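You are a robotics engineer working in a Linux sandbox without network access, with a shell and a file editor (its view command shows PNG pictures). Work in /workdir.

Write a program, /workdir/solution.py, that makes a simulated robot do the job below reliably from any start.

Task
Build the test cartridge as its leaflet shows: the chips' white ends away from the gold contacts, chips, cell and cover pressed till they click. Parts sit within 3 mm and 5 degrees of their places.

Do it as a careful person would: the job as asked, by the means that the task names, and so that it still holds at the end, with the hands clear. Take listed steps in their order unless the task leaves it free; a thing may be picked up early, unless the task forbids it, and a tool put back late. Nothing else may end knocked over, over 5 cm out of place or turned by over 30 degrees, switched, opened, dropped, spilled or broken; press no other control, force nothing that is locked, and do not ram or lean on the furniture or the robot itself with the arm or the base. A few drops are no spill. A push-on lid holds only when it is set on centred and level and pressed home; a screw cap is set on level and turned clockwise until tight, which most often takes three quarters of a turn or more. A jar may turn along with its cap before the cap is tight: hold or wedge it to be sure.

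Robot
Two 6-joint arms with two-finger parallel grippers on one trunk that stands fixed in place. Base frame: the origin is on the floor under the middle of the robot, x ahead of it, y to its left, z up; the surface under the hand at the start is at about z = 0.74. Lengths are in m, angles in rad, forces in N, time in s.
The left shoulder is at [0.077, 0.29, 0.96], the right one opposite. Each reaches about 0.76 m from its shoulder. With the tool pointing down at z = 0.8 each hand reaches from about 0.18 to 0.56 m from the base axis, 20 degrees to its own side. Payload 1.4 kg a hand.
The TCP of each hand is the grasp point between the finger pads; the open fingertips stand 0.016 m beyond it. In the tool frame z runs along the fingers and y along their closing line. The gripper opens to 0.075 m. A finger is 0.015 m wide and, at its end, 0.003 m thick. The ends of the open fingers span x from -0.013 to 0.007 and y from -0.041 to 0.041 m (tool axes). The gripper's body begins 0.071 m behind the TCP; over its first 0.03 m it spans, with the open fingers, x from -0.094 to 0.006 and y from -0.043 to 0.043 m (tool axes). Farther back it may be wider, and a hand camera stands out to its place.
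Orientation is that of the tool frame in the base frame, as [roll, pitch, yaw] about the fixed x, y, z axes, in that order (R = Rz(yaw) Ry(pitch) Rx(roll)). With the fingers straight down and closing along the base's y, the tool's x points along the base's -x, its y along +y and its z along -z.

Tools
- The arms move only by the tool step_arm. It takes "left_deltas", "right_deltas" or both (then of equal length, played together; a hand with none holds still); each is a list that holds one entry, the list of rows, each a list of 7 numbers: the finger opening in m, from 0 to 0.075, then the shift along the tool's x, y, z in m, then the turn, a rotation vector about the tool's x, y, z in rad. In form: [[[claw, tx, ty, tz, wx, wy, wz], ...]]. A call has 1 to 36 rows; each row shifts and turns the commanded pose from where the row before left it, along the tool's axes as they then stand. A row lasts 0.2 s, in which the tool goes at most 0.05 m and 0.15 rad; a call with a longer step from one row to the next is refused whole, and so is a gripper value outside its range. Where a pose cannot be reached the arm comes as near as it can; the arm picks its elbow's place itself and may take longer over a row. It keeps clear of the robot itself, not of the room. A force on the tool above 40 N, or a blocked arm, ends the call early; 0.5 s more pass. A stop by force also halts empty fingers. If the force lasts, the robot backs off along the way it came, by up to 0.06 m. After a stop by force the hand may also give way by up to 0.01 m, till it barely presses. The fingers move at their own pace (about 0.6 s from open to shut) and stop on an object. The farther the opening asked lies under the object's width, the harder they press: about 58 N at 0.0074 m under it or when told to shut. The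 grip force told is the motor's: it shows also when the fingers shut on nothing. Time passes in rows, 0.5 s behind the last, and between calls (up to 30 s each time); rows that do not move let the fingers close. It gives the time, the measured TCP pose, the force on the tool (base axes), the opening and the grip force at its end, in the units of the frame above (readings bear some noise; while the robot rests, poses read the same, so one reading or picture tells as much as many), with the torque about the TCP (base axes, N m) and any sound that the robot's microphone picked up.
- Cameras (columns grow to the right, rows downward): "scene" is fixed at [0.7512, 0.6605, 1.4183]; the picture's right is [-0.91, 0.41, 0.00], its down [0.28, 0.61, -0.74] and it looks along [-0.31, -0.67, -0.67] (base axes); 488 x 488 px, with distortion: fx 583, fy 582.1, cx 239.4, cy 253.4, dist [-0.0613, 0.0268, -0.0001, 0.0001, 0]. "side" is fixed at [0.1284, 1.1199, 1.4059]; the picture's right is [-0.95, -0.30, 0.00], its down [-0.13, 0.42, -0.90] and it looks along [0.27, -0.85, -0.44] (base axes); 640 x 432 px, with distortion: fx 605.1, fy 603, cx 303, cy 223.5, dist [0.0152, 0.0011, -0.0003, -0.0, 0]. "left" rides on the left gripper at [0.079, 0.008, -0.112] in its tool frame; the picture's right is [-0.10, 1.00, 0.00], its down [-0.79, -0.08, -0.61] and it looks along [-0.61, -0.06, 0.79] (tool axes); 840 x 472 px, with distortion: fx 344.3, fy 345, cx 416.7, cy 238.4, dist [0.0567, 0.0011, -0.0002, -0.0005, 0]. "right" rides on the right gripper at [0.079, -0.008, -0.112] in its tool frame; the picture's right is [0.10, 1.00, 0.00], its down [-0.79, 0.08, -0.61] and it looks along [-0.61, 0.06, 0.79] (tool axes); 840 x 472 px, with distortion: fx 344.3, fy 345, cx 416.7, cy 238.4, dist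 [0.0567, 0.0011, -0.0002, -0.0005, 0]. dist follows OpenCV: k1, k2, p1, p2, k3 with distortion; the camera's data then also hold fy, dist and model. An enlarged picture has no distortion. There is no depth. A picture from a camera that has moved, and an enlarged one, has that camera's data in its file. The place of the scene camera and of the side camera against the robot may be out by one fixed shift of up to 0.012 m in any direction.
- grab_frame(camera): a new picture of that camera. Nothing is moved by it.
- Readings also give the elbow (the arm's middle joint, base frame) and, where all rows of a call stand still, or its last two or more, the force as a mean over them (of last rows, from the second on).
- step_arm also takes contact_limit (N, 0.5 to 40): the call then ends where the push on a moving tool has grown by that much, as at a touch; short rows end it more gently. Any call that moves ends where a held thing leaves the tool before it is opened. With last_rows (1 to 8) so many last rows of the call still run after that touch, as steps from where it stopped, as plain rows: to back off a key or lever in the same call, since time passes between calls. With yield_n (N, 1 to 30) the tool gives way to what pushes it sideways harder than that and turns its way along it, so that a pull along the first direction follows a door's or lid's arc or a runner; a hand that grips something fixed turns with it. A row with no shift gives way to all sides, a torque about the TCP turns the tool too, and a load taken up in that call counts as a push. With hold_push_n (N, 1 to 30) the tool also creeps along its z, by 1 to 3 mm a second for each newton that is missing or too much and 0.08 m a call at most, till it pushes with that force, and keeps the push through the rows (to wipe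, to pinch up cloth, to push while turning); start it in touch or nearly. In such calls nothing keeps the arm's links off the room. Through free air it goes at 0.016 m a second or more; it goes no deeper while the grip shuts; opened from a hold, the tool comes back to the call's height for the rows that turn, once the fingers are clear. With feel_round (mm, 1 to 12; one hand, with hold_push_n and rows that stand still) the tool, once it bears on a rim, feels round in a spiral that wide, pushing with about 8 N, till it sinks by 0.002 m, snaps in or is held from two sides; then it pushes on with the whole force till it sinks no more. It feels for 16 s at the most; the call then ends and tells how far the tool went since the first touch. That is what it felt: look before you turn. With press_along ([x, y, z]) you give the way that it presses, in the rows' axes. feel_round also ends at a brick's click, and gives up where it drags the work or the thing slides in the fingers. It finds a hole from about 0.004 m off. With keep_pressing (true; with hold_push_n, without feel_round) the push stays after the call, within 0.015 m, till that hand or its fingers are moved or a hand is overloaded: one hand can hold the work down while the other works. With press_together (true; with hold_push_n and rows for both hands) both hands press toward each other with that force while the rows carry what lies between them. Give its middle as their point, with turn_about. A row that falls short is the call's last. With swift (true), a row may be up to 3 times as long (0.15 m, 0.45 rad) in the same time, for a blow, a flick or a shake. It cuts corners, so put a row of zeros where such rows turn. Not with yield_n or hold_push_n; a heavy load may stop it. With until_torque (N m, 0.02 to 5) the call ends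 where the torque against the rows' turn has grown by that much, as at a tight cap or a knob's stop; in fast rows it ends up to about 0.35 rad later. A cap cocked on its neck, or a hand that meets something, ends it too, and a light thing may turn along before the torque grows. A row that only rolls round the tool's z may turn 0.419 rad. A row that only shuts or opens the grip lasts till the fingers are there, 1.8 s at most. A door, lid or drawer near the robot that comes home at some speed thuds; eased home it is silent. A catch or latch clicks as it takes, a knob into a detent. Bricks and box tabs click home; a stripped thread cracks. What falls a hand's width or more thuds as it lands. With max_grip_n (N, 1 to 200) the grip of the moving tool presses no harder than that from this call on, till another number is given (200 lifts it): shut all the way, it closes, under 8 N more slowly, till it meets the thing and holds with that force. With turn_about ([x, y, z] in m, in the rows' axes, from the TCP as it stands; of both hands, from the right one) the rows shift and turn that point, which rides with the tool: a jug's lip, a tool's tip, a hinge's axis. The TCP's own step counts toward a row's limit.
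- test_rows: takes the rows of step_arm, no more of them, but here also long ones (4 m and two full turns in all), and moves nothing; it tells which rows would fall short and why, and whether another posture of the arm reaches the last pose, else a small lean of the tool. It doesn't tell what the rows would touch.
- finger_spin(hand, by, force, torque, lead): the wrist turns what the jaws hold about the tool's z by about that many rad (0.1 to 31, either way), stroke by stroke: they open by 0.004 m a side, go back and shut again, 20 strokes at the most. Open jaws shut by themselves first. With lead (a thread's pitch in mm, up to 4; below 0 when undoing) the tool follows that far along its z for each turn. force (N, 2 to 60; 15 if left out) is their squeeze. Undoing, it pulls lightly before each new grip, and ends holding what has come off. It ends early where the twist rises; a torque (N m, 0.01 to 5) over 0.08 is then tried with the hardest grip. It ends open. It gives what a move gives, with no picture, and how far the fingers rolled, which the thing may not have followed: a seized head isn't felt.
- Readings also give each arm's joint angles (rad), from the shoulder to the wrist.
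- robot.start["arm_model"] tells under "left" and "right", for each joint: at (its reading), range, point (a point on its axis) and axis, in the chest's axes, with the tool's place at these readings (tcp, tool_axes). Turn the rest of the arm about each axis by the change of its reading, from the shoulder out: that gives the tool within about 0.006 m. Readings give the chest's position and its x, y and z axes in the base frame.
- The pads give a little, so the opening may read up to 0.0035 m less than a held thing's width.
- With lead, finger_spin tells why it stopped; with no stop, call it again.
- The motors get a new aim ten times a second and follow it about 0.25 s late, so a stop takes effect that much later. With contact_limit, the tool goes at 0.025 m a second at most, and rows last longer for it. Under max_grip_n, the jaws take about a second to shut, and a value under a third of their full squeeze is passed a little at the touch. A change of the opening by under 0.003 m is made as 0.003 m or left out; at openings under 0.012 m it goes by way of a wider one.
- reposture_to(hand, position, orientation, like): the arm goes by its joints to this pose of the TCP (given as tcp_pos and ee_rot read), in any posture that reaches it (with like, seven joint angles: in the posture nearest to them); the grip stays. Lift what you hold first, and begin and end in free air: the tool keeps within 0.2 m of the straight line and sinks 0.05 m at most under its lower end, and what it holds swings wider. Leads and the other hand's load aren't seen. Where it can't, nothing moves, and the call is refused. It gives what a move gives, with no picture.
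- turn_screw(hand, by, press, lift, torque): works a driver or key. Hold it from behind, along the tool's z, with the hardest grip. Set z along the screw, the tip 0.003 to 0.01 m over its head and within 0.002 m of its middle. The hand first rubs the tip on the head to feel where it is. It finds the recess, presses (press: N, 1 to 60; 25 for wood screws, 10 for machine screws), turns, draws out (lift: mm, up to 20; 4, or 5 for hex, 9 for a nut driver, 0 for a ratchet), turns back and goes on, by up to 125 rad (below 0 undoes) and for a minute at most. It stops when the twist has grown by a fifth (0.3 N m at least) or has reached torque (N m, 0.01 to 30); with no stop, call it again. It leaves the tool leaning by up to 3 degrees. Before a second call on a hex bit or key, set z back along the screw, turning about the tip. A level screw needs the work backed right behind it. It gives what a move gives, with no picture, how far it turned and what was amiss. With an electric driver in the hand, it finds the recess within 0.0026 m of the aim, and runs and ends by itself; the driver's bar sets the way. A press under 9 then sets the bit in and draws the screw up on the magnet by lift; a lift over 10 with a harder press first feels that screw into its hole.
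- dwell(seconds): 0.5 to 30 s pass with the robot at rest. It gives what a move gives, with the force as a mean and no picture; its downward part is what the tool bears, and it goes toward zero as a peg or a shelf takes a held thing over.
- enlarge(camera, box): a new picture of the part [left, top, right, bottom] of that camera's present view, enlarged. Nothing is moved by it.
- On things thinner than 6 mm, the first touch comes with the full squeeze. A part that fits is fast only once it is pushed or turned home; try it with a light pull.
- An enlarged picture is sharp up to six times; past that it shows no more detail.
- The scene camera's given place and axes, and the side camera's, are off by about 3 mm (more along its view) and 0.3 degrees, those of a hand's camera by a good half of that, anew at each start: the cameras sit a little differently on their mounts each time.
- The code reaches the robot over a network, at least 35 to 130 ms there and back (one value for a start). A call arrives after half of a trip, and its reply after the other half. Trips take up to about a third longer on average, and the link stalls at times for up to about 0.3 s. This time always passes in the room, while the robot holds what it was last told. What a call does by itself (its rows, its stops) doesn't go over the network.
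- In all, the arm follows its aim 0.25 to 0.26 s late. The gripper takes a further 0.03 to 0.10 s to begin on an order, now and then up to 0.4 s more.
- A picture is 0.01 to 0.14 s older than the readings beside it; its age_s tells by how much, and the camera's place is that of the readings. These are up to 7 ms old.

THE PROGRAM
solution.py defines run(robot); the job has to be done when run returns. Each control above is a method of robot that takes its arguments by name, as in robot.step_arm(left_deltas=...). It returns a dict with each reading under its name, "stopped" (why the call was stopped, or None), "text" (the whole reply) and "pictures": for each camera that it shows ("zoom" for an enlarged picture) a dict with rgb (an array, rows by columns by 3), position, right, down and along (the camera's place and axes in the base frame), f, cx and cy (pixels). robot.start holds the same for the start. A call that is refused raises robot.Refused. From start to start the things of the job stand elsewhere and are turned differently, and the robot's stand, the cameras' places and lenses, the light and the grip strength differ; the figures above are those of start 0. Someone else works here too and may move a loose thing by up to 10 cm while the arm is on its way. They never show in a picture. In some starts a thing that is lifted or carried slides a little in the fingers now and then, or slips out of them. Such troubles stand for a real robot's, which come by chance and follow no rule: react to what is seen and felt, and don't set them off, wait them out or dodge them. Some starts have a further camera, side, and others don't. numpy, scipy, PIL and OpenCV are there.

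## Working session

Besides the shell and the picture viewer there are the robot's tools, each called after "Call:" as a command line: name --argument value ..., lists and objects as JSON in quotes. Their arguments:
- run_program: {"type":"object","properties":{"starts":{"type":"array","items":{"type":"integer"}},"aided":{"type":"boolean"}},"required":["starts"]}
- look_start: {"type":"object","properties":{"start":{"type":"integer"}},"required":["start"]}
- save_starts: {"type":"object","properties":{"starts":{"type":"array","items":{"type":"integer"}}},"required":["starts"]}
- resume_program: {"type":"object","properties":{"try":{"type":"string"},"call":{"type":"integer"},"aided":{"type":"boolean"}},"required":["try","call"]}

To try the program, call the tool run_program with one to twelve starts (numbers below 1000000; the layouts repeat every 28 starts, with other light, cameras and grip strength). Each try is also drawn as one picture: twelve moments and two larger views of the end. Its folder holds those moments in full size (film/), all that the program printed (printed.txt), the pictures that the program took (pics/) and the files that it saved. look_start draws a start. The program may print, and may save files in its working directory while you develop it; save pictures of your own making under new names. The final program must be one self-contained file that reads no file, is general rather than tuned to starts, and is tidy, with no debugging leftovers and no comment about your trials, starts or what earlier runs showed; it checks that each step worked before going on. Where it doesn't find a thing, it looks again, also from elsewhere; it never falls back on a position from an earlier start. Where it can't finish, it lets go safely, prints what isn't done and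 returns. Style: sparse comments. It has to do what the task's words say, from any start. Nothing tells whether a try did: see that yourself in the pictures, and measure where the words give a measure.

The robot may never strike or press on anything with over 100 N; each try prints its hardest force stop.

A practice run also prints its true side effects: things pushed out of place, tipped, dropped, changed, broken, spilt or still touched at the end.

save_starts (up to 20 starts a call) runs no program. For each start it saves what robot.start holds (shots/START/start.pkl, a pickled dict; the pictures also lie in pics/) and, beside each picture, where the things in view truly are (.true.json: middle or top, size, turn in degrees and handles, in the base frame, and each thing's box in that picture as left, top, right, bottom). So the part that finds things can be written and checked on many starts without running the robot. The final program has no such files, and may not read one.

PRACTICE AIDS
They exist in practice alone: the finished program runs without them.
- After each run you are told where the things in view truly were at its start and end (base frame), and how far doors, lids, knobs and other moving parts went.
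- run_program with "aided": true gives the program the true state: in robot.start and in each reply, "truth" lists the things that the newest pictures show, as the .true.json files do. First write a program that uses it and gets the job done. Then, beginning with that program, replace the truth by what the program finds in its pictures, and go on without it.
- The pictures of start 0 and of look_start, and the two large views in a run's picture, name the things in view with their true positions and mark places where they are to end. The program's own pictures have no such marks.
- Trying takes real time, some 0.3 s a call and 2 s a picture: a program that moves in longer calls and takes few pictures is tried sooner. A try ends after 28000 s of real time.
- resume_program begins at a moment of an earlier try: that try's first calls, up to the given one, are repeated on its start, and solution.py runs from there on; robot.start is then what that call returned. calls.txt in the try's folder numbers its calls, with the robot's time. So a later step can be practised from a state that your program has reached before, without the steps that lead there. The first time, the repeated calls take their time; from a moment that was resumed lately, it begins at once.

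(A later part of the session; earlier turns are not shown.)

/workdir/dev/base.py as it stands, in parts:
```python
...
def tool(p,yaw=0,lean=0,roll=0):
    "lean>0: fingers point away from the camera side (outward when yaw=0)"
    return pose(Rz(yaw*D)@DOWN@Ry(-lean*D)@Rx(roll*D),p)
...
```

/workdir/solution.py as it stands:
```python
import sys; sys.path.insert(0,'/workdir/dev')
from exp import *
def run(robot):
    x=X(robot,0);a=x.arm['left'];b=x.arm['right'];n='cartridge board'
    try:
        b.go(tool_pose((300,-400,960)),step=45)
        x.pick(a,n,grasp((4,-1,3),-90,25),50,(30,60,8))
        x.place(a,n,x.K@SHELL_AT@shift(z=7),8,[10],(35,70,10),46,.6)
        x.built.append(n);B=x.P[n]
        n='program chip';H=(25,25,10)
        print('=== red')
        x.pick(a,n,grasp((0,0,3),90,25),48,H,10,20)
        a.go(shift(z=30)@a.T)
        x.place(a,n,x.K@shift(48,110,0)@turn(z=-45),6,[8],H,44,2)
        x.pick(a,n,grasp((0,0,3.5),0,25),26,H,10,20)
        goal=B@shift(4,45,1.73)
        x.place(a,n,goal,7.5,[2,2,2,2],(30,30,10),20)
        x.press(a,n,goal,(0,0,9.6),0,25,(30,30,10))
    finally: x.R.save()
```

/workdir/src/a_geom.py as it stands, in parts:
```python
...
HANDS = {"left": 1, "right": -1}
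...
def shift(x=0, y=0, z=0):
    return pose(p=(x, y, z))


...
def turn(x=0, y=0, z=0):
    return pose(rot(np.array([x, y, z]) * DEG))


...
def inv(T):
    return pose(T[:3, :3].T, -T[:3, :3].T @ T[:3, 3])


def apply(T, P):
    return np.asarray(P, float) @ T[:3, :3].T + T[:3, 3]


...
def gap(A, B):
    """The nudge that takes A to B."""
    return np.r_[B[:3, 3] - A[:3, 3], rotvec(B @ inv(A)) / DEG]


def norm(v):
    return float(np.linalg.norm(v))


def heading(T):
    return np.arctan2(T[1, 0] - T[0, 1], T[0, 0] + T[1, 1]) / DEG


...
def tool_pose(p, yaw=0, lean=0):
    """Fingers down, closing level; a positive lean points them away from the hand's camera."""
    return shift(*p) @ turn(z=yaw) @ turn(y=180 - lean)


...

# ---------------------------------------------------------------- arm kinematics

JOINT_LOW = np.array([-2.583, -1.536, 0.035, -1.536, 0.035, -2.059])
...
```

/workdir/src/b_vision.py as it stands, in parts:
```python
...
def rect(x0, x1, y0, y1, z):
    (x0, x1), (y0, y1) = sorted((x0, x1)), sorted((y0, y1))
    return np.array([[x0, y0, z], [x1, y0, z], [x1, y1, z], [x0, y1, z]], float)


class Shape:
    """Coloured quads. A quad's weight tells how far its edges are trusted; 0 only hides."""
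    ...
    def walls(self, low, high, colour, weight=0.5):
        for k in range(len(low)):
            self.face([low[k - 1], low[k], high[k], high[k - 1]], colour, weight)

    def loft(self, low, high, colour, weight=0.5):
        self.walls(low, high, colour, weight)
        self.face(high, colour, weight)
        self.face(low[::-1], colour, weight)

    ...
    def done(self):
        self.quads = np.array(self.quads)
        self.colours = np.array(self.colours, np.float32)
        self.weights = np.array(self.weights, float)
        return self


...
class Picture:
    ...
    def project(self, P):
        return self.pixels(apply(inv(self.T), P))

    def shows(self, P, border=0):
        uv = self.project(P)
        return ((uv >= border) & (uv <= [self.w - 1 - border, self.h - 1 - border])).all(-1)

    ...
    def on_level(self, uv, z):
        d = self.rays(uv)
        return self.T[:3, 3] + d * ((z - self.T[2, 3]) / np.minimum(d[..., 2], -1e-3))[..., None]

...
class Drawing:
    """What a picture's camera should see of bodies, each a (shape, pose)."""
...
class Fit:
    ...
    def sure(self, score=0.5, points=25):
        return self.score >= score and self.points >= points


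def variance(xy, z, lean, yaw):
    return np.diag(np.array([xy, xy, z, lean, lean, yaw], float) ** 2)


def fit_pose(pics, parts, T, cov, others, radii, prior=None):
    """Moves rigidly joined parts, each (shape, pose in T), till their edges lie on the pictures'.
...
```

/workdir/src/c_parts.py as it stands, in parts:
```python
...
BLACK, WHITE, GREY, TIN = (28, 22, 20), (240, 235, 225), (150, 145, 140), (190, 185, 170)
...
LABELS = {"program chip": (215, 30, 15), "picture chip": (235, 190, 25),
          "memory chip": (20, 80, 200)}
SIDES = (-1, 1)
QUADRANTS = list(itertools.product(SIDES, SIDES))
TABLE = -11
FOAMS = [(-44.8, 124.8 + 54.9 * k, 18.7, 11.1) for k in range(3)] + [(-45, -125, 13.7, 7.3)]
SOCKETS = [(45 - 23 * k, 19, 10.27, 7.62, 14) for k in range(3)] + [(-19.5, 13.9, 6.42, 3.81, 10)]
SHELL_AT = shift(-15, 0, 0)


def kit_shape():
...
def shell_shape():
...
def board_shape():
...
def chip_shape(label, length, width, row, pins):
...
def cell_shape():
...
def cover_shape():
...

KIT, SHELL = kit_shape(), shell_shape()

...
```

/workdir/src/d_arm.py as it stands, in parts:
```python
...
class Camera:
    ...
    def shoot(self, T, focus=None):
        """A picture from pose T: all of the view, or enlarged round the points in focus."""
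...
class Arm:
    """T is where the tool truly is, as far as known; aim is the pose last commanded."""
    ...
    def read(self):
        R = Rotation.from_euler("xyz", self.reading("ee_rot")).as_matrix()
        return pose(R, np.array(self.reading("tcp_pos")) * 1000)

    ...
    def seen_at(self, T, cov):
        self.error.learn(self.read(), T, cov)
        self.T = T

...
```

View /workdir/view/a.png

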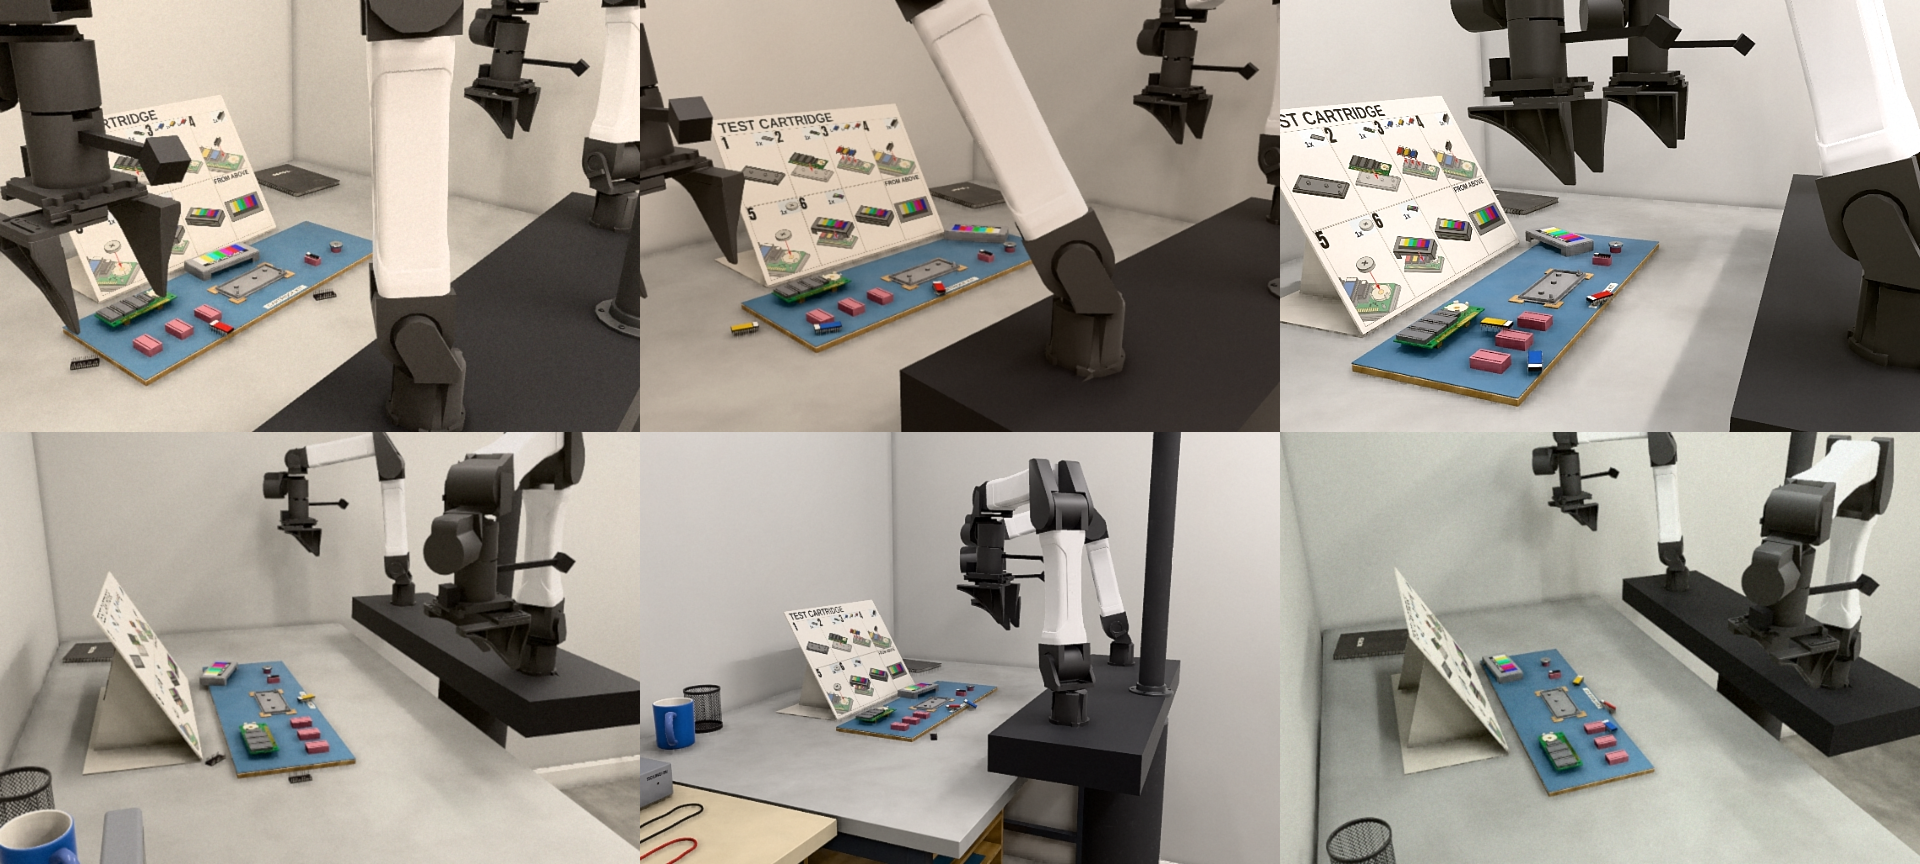

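```bash
cd /workdir
python - <<'E'
import re
p='/workdir/src/c_parts.py'
s=open(p).read()
a=s.index('KIT, SHELL = kit_shape()')
s=s[:a]+'''KIT = kit_shape()
KIT_BOXES = [(-900, 900, -1500, 1500, -200, TABLE), (-100, 100, -280, 280, -50, 0),
             (-54.6, -35.4, -204.6, -185.4, -50, 10), (28, 68, 150, 160, -50, 12),
             (28, 68, 210, 220, -50, 12), (-51.4, 21.4, 48.3, 69.4, -50, 2.44),
             (-51.4, 21.4, -69.4, -48.3, -50, 2.44),
             *[(x - a, x + a, y - b, y + b, -50, 12.1) for x, y, a, b in FOAMS]]


# ---------------------------------------------------------------- the gripper

FINGER = np.array([(-94, 6.5, 32, -66), (-32.1, 6.5, 12.5, -25), (-26.6, 6, 7.66, -12.4),
                   (-5.9, 6.15, 2.75, 14.55)])  # sections: x from, x to, thickness, z
TIP = 15.5
EYE = np.array([79.0, 0, -112])


def finger_shape(d, weight):
    s = Shape()
    sections = [rect(x0, x1, 0, d * thick, z) for x0, x1, thick, z in FINGER]
    s.walls(sections[0], sections[1], BLACK, 0)
    s.walls(sections[1], sections[2], BLACK, weight)
    s.loft(sections[2], sections[3], BLACK, weight)
    return s.done()


def palm_shape():
    s = Shape()
    s.box(-94, 8, -70, 70, -101, -62, BLACK, 0)
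    return s.done()


def finger_points():
    points = []
    for z in (TIP, 14, 12, 9.5, 6.5, 3, -1, -6, -12, -19, -27, -38, -52, -66):
        x0, x1, thick = (np.interp(z, FINGER[:, 3], FINGER[:, k]) for k in range(3))
        points += itertools.product(np.linspace(x0, x1, 7), (0, thick), [z])
    return np.array(points)


PALM = palm_shape()
FINGERS = {(d, weight): finger_shape(d, weight) for d in SIDES for weight in (0, 1)}
HAND_POINTS = np.vstack([finger_points(), finger_points() * [1, -1, 1],
                         lattice((-94, 8, -45, 45, -101, -66), 35),
                         lattice((62, 96, -22, 22, -128, -96), 22),
                         lattice((-80, 10, -45, 45, -210, -130), 45)])
HAND_SPREAD = np.zeros_like(HAND_POINTS)
HAND_SPREAD[:2 * len(finger_points()), 1] = np.repeat([0.5, -0.5], len(finger_points()))


def finger_bodies(T, width, weight=0):
    return [(FINGERS[d, weight], T @ shift(y=d * width / 2)) for d in SIDES]


def hand_points(tools, widths):
    """Points all over the gripper, for one tool pose and opening or for stacks of them."""
    P = HAND_POINTS + np.multiply.outer(widths, HAND_SPREAD)
    return P @ np.swapaxes(tools[..., :3, :3], -1, -2) + tools[..., None, :3, 3]


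def pad_pose(lean, band=3.5):
    """The leaning tool whose lowest band of pad is centred over the origin and just reaches it."""
    x, z = np.meshgrid(np.arange(-27, 6.3, 0.25), np.arange(TIP, -12, -0.25))
    on_pad = x >= np.interp(z, FINGER[:, 3], FINGER[:, 0])
    T = tool_pose((0, 0, 0), 0, lean)
    P = apply(T, np.c_[x[on_pad], 0 * x[on_pad], z[on_pad]])
    low = P[:, 2].min()
    return shift(-P[P[:, 2] < low + band, 0].mean(), 0, -low) @ T


PADS = [pad_pose(lean) for lean in range(-35, 46, 5)]


# ---------------------------------------------------------------- kinds of parts

UPRIGHT, UPSIDE_DOWN = [(0, 0)], [(180, 0)]
LEANING = [(25, 0), (-25, 0), (0, 20), (0, -20), (100, 0), (-100, 0)]
LEANING_OVER = [(155, 0), (180, 20), (115, 0), (90, 0)]


class Kind:
    """A sort of part.

    boxes: the room it takes. jaws: where it can be pinched, each (middle, yaw of the faces,
    width, cost). seat: its place, in the part that it goes on. hover: the height over that place
    at which it is clear. proud: how high it stays until it is pressed. rests: the rolls and
    pitches that it may lie in, likely ones first. homes: its places in the kit.
    """

    DEPTHS = ((4.4, 0), (2.6, 0.3), (1.4, 0.6), (0, 2))

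    def __init__(self, name, shape, boxes, jaws, on, seat, hover, proud=0.0,
                 rests=(UPRIGHT, UPSIDE_DOWN), homes=()):
        self.name, self.shape, self.boxes, self.on, self.seat = name, shape, boxes, on, seat
        self.hover, self.proud, self.rests, self.homes = hover, proud, rests, homes
        low, high = np.min(boxes, 0)[::2], np.max(boxes, 0)[1::2]
        self.bounds = np.c_[low, high].ravel()
        self.corners = lattice(self.bounds, 1000)
        self.middle, self.radius, self.top = (low + high) / 2, norm(high - low) / 2, high[2]
        grips = [(shift(*middle) @ turn(z=yaw) @ turn(y=side) @ turn(z=flip) @ shift(z=-depth) @ pad,
                  width, cost + shallow)
                 for middle, yaw, width, cost in jaws for side in (0, 90, 180, 270)
                 for flip in (0, 180) for depth, shallow in self.DEPTHS for pad in PADS]
        self.grips, self.widths, self.costs = map(np.array, zip(*grips))


def big_chip(name, label, y, rests):
    jaws = [((0, 0, 7.6), 90, 36.5, 0), ((0, 0, 7.6), 0, 15.8, 0),
            ((8, 0, 7.6), 0, 15.8, 1), ((-8, 0, 7.6), 0, 15.8, 1)]
    return Kind(name, chip_shape(label, 18.25, 7.14, 7.62, 14), [(-18.25, 18.25, -7.9, 7.9, 0, 10)],
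                jaws, BOARD, shift(4, y, 1.9), 7.5, 3.4, rests)


SHELL = Kind("bottom shell", shell_shape(),
             [(-29, 29, -62, 62, 0, 2.76), (-26.4, 26.4, 57.6, 59.4, 0, 7.15),
              (-26.4, 26.4, -59.4, -57.6, 0, 7.15), (24.6, 26.4, -59.4, 59.4, 0, 7.15),
              (-26.4, -24.6, -59.4, 59.4, 0, 7.15), (-21.3, -16.7, 49.7, 54.3, 0, 13.2),
              (-21.3, -16.7, -54.3, -49.7, 0, 13.2)],
             [((0, 0, 2.4), 90, 58, 0)], None, shift(-15, 0, 0), 6, homes=[shift(-15, 0, 0)])
BOARD = Kind("board", board_shape(),
             [(-25, 25, -58, 58, 0, 1.67), (-15, 23, -11.3, 55.3, 0, 7.33),
              (-9.9, 17.9, -25.9, -13.1, 0, 7.33), (-7.6, 19.6, -55.6, -28.4, 0, 4.1),
              (-5.1, 17.1, -33.5, -27.9, 0, 7.69), (-5.1, 17.1, -56.1, -50.5, 0, 7.69)],
             [((4, -1, 5.6), 90, 38, 0), ((0, 0, 0.8), 90, 50, 1)], SHELL, shift(z=7), 8,
             homes=[shift(48, 185, 12)])
BIG_CHIPS = [big_chip(name, label, socket[0], (UPRIGHT, LEANING))
             for (name, label), socket in zip(LABELS.items(), SOCKETS)]
UNREAD_CHIP = big_chip("big chip", None, SOCKETS[1][0], (UPSIDE_DOWN, LEANING_OVER))
LOGIC_CHIP = Kind("logic chip", chip_shape(None, 13.19, 3.34, 3.81, 10),
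                  [(-13.2, 13.2, -4.1, 4.1, 0, 10)],
                  [((0, 0, 7.6), 0, 8.2, 0), ((0, 0, 7.6), 90, 26.4, 0)], BOARD, shift(4, -19.5, 1.9),
                  7.5, 3.4, (UPRIGHT + UPSIDE_DOWN, LEANING + LEANING_OVER), [shift(-45, -125, 6.8)])
CELL = Kind("coin cell", cell_shape(), [(-12.3, 12.3, -12.3, 12.3, 0, 5)],
            [((0, 0, 2.4), yaw, 24.6, 0) for yaw in (0, 45, 90, 135)], BOARD, shift(6, -42, 4.1),
            6, 1, homes=[shift(-45, -195, 10)])
COVER = Kind("cover", cover_shape(), [(-29, 29, -62, 62, 0, 19.6)],
             [((0, y, 12.4), 90, 58, abs(y) / 25) for y in (0, -25, 25)], SHELL, shift(z=2.76), 8, 1)
STEPS = [[SHELL], [BOARD], BIG_CHIPS, [LOGIC_CHIP], [CELL], [COVER]]
'''
s=s.replace("SHELL_AT = shift(-15, 0, 0)\n","")
open(p,'w').write(s)
p='/workdir/src/a_geom.py'
s=open(p).read()
s=s.replace('''# ---------------------------------------------------------------- arm kinematics
''','''# ---------------------------------------------------------------- boxes

def lattice(box, step):
    """Points through a box (x0, x1, y0, y1, z0, z1), its corners among them."""
    axes = [np.linspace(a, b, int(np.ceil((b - a) / step)) + 1) for a, b in np.reshape(box, (3, 2))]
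    return np.array(list(itertools.product(*axes)))


def solids_at(T, boxes):
    return [(inv(T @ shift(*(b[::2] + b[1::2]) / 2)), (b[1::2] - b[::2]) / 2)
            for b in np.array(boxes, float)]


def clearance(clouds, solids):
    """How far each cloud of points stays from the solids. A gap in height counts 2.5 times."""
    P = np.moveaxis(clouds, -1, 0).reshape(3, -1).astype("f4")
    least = np.full(P.shape[1], 99, "f4")
    for T, half in solids:
        x, y, z = np.abs(T[:3, :3].astype("f4") @ P + T[:3, 3:].astype("f4")) - half[:, None].astype("f4")
        least = np.minimum(least, np.maximum(np.maximum(x, y), 2.5 * z))
    return least.reshape(clouds.shape[:-1]).min(-1)


# ---------------------------------------------------------------- arm kinematics
''')
open(p,'w').write(s)
E
cat > src/e_scene.py <<'E'
# ---------------------------------------------------------------- finding things

def slopes(rgb):
    """Colour gradients, evened out so that faint and strong edges count nearly alike."""
    image = cv2.GaussianBlur(rgb.astype("f4"), (0, 0), 1.1)
    g = np.dstack([cv2.Sobel(image, -1, 1, 0), cv2.Sobel(image, -1, 0, 1)]) / 8
    g /= np.sqrt((g ** 2).sum(2, keepdims=True) + 36)
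    return g[..., :3].copy(), g[..., 3:].copy()


def likely_poses(pic, kinds, spot, tier):
    """The kinds and poses, lying about spot, whose drawings are most like the picture."""
    uv = pic.project(spot + [0, 0, kinds[0].middle[2]])
    radius = kinds[0].radius * pic.fx / norm(spot - pic.T[:3, 3])
    scale = min(1, 26 / radius)
    window = pic.cut(uv - 2.2 * radius, uv + 2.2 * radius, scale)
    stamp = pic.cut(uv - 1.25 * radius, uv + 1.25 * radius, 2 * scale)
    if not window or not stamp or stamp.w // 2 > window.w or stamp.h // 2 > window.h:
        return []
    seen, ground = slopes(window.rgb), np.median(window.rgb.reshape(-1, 3), 0)
    found = []
    for kind in kinds:
        for (roll, pitch), yaw in itertools.product(kind.rests[tier], range(0, 360, 15)):
            T = turn(z=yaw) @ turn(y=pitch) @ turn(x=roll) @ shift(*-kind.middle)
            rise = -apply(T, kind.corners)[:, 2].min()
            middle = pic.on_level(uv, spot[2] + rise)
            drawing = Drawing(stamp, [(kind.shape, shift(*middle) @ T)])
            rgb = np.where(drawing.ids[..., None] < 0, ground, drawing.rgb)
            model = slopes(cv2.resize(rgb, (stamp.w // 2, stamp.h // 2), interpolation=cv2.INTER_AREA))
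            match = sum(cv2.matchTemplate(a, b, cv2.TM_CCORR) for a, b in zip(seen, model))
            _, best, _, corner = cv2.minMaxLoc(match)
            place = window.on_level(corner + (stamp.project(middle) - 0.5) / 2, middle[2])
            found.append((best / np.sqrt(1 + np.square(model).sum()), kind, shift(*place) @ T))
    return [f[1:] for f in sorted(found, key=lambda f: -f[0])]


def hidden_by_hands(drawing, border):
    hidden = np.append(drawing.weight == 0, False)[drawing.ids].astype(np.uint8)
    return cv2.dilate(hidden, np.ones((2 * border + 1,) * 2)) > 0


def strangeness(pic, bodies):
    """For each pixel, 0 to 1: how unlike it is to what the known bodies should show there."""
    drawing = Drawing(pic, bodies)
    seen, model = (np.log(cv2.GaussianBlur(rgb.astype("f4"), (0, 0), 0.8) + 25)
                   for rgb in (pic.rgb, drawing.rgb))
    hidden = hidden_by_hands(drawing, 9)
    off = seen - model
    off[hidden] = np.median(off[~hidden], 0)
    usual = cv2.medianBlur((off * 80 + 128).clip(0, 255).astype(np.uint8), 75)
    amount = np.abs(off - (usual - 128.0) / 80).max(2).astype("f4")
    return cv2.erode((amount - 0.12) / 0.3, np.ones((2, 2))).clip(0, 1) * ~hidden


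def mat_pose(pic, level):
    """Roughly where the kit's blue mat lies."""
    cell = 4
    x, y = np.meshgrid(np.arange(150, 900, cell), np.arange(-700, 700, cell), indexing="ij")
    P = np.stack([x, y, np.full(x.shape, level)], -1)
    uv = pic.project(P).astype("f4")
    r, g, b = np.moveaxis(cv2.remap(pic.rgb, uv[..., 0], uv[..., 1], cv2.INTER_LINEAR) + 1.0, -1, 0)
    votes = np.where((b > 1.2 * r) & (g > 1.15 * r) & (b < 1.7 * g), 1, -0.3 * pic.shows(P)).astype("f4")
    u, v = np.meshgrid(*[np.arange(-300, 301, cell)] * 2, indexing="ij")
    found = []
    for yaw in range(-90, 90, 3):
        along = apply(turn(z=-yaw), np.stack([u, v, 0 * u], -1))
        mat = (np.abs(along[..., :2]) <= [100, 280]).all(-1).astype("f4")
        _, best, _, (j, i) = cv2.minMaxLoc(cv2.filter2D(votes, -1, mat, borderType=cv2.BORDER_CONSTANT))
        found.append((best, x[i, j], y[i, j], yaw))
    _, x, y, yaw = max(found)
    return shift(x, y, level) @ turn(z=yaw)


class Part:
    """A part that has been found. While an arm holds it, held is its pose in that tool."""

    def __init__(self, kind, T):
        self.kind, self.lying, self.built = kind, T, False
        self.arm = self.held = None

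    @property
    def T(self):
        return self.arm.T @ self.held if self.arm else self.lying

    def put(self, T, arm=None):
        self.lying, self.arm, self.held = T, arm, arm and inv(arm.T) @ T

    def middle(self):
        return apply(self.T, self.kind.middle)

    def around(self, margin):
        return self.middle() + lattice((-1, 1) * 3, 2) * margin + apply(self.T, self.kind.corners)[:, None] - self.middle()


class Scene:
    """What is known of the bench. Its frame is the base's, as near as the kit's pose tells it."""

    TABLE_HEIGHT = 740

    def __init__(self, link):
        self.link, self.kit, self.parts = link, None, []
        self.arms = {hand: Arm(link, hand) for hand in HANDS}

    def part(self, kind):
        return next((p for p in self.parts if p.kind is kind), None)

    def seat(self, kind):
        return (self.part(kind.on).T if kind.on else self.kit) @ kind.seat

    def missing(self, kinds):
        absent = [kind for kind in kinds if not self.part(kind)]
        unread = [p for p in self.parts if p.kind is UNREAD_CHIP]
        if len(unread) >= len(set(absent) & set(BIG_CHIPS)):
            return [kind for kind in absent if kind not in BIG_CHIPS]
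        return absent

    def bodies(self, but=None, built=None):
        """Shapes and poses: all of them, those that stand fast (built), or the others."""
        fast = [(KIT, self.kit)] + [(p.kind.shape, p.T) for p in self.parts if p.built and p is not but]
        rest = [(p.kind.shape, p.T) for p in self.parts if not p.built and p is not but]
        for arm in self.arms.values():
            rest += finger_bodies(arm.T, arm.width()) + [(PALM, arm.T)]
        return {True: fast, False: rest, None: fast + rest}[built]

    def solids(self, but=None):
        return sum((solids_at(p.T, p.kind.boxes) for p in self.parts if p is not but and not p.arm),
                   solids_at(self.kit, KIT_BOXES))

    def ground(self, P):
        """The height of the mat or the table under P."""
        on_mat = (np.abs(apply(inv(self.kit), P)[..., :2]) < [100, 280]).all(-1)
        return self.kit[2, 3] + np.where(on_mat, 0, TABLE)

    def find_kit(self, pic):
        level = self.TABLE_HEIGHT - TABLE
        eye, rough = pic.T[:3, 3], mat_pose(pic, level)
        parts = [(KIT, np.eye(4)), (SHELL.shape, SHELL.seat)]
        fit = max((fit_pose([pic], parts, rough @ turn(z=yaw), variance(15, 12, 1.5, 3), [],
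                            (25, 12, 6, 3, 2)) for yaw in (0, 180)), key=lambda f: f.score)
        if fit.sure(0.35, 60):
            kit = shift(*fit.T[:2, 3], level) @ turn(z=heading(fit.T))
            slant = apply(kit @ inv(fit.T), eye) - eye
            self.kit = shift(*-slant[:2]) @ kit

    def look(self, arm, focus=None):
        """A picture from the arm's camera. What stands fast in it tells where the arm truly is."""
        T, cov = arm.T, 4 * arm.doubt()
        pic = arm.camera.shoot(T @ arm.mount, focus)
        doubt = np.sqrt(np.trace(cov[:3, :3])) + 2 * np.sqrt(np.trace(cov[3:, 3:]))
        radii = [r for r in (40, 20, 8, 4) if r < 1.5 * doubt] + [2, 1] + [0.5] * (focus is not None)
        fit = fit_pose([pic], [(shape, inv(T) @ at) for shape, at in self.bodies(built=True)], T, cov,
                       self.bodies(built=False), radii)
        if fit.sure(0.4):
            arm.seen_at(T @ inv(fit.T) @ T, fit.cov)
        pic.T = arm.T @ arm.mount
        return pic

    def fit(self, kind, T, pic, spread, turning, but=None):
        radii = [r for r in (12, 6, 3) if r <= 2.5 * spread] + [1.5, 0.8, 0.5]
        middle = shift(*kind.middle)
        fit = fit_pose([pic], [(kind.shape, inv(middle))], T @ middle,
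                       variance(spread, spread, turning, turning), self.bodies(but), radii)
        fit.T = fit.T @ inv(middle)
        return fit

    def find(self, part, pic, spread, turning):
        """Corrects a part's pose by a picture; tells whether the part is there."""
        fit = self.fit(part.kind, part.T, pic, spread, turning, part)
        if fit.sure():
            part.put(fit.T, part.arm)
        return fit.sure()

    def read_chip(self, part, pic, spread, turning):
        """As find, but trying each label that the chip may have, both ways round."""
        kinds = [kind for kind in BIG_CHIPS if self.part(kind) in (None, part)]
        fit, kind = max(((self.fit(kind, part.T @ turn(z=yaw), pic, spread, turning, part), kind)
                         for kind in kinds for yaw in (0, 180)), key=lambda f: f[0].score)
        if fit.sure():
            part.kind = kind if label_in_sight(fit.T, pic) else UNREAD_CHIP
            part.put(fit.T, part.arm)
        return fit.sure()

    def search(self, arm, kinds, patience):
        """Looks for the missing ones among kinds in what the arm's camera sees."""
        wide = self.look(arm)
        for kind in self.missing(kinds):
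            for home in kind.homes:
                part = Part(kind, self.kit @ home)
                if self.in_sight(wide, part.middle()):
                    if self.find(part, self.enlarged(arm, part.around(10)), 2, 3):
                        self.add(part)
        for group in ([COVER], [BOARD], [SHELL], BIG_CHIPS, [LOGIC_CHIP], [CELL]):
            failed = []
            while len(failed) < patience:
                wanted = [kind for kind in self.missing(kinds) if kind in group]
                spot = self.strange_spot(wide, group[0].radius, failed) if wanted else None
                if spot is None:
                    break
                zoom = self.enlarged(arm, spot + lattice((-1, 1, -1, 1, 0, 0), 2) * 2.3 * group[0].radius)
                if not self.identify(zoom, wanted + [UNREAD_CHIP] * (group is BIG_CHIPS), spot):
                    failed.append(spot)

    def add(self, part):
        self.parts.append(part)
        if part.kind is SHELL:
            part.built = norm(gap(part.T, self.seat(SHELL))) < 3

    def enlarged(self, arm, focus):
        return arm.camera.shoot(arm.T @ arm.mount, focus)

    def in_sight(self, pic, P):
        u, v = pic.project(P).astype(int)
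        return pic.shows(P, 15) and not hidden_by_hands(Drawing(pic, self.bodies()), 12)[v, u]

    def strange_spot(self, pic, radius, failed):
        """The place within reach that looks most like an unknown thing of that size."""
        uv = np.stack(np.meshgrid(np.arange(pic.w), np.arange(pic.h)), -1)
        P = pic.on_level(uv, self.kit[2, 3])
        x, y = P[..., 0], np.abs(P[..., 1])
        within = (x > 220) & (y < 540) & (np.hypot(x - 60, y - 300) < 700)
        behind = (apply(inv(self.kit), P)[..., 0] - LEAFLET_FOOT) / 40
        strange = strangeness(pic, self.bodies()) * within * np.clip(1 - behind, 0, 1)
        for spot in failed:
            strange *= np.linalg.norm(P - spot, axis=-1) > radius + 12
        size = radius * pic.fx / norm(P[pic.h // 4, pic.w // 2] - pic.T[:3, 3])
        _, most, _, peak = cv2.minMaxLoc(cv2.GaussianBlur(strange.astype("f4"), (0, 0), 0.45 * size))
        if most < 0.04:
            return None
        level = self.ground(P[peak[::-1]])
        return pic.on_level(peak, level + 5) - [0, 0, 5]

    def identify(self, pic, kinds, spot):
        best, its_kind = Fit(None), None
        for tier in (0, 1):
            for kind, T in likely_poses(pic, kinds, spot, tier)[:5]:
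                fit = self.fit(kind, T, pic, 5, 12)
                corners = apply(fit.T, kind.corners)
                grounded = -6 < corners[:, 2].min() - self.ground(corners).min() < 30
                if grounded and fit.sure() and fit.score > best.score:
                    best, its_kind = fit, kind
            if best.score > 0.75:
                break
        if its_kind:
            if its_kind in BIG_CHIPS and not label_in_sight(best.T, pic):
                its_kind = UNREAD_CHIP
            self.add(Part(its_kind, best.T))
        return its_kind is not None


def label_in_sight(T, pic):
    way = pic.T[:3, 3] - T[:3, 3]
    return T[:3, 2] @ way > 0.15 * norm(way)


E
python - <<'E'
p='/workdir/src/e_scene.py'
s=open(p).read()
s=s.replace('''        return self.middle() + lattice((-1, 1) * 3, 2) * margin + apply(self.T, self.kind.corners)[:, None] - self.middle()
''','''        return apply(self.T, lattice(self.kind.bounds + np.tile([-margin, margin], 3), 1000))
''')
open(p,'w').write(s)
p='/workdir/src/c_parts.py'
s=open(p).read()
s=s.replace("TABLE = -11\n","TABLE, LEAFLET_FOOT = -11, 125  # in the kit's frame: a height, and a distance behind its middle\n")
open(p,'w').write(s)
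E
tail -c 200 src/d_arm.py | od -c | tail -3; head -c 100 src/d_arm.py
```

```text
0000260   (   [   s   e   l   f   .   a   i   m   ]   ,       *   *   o
0000300   p   t   i   o   n   s   )  \n
0000310
# ---------------------------------------------------------------- the robot

class Link:
    """The
```

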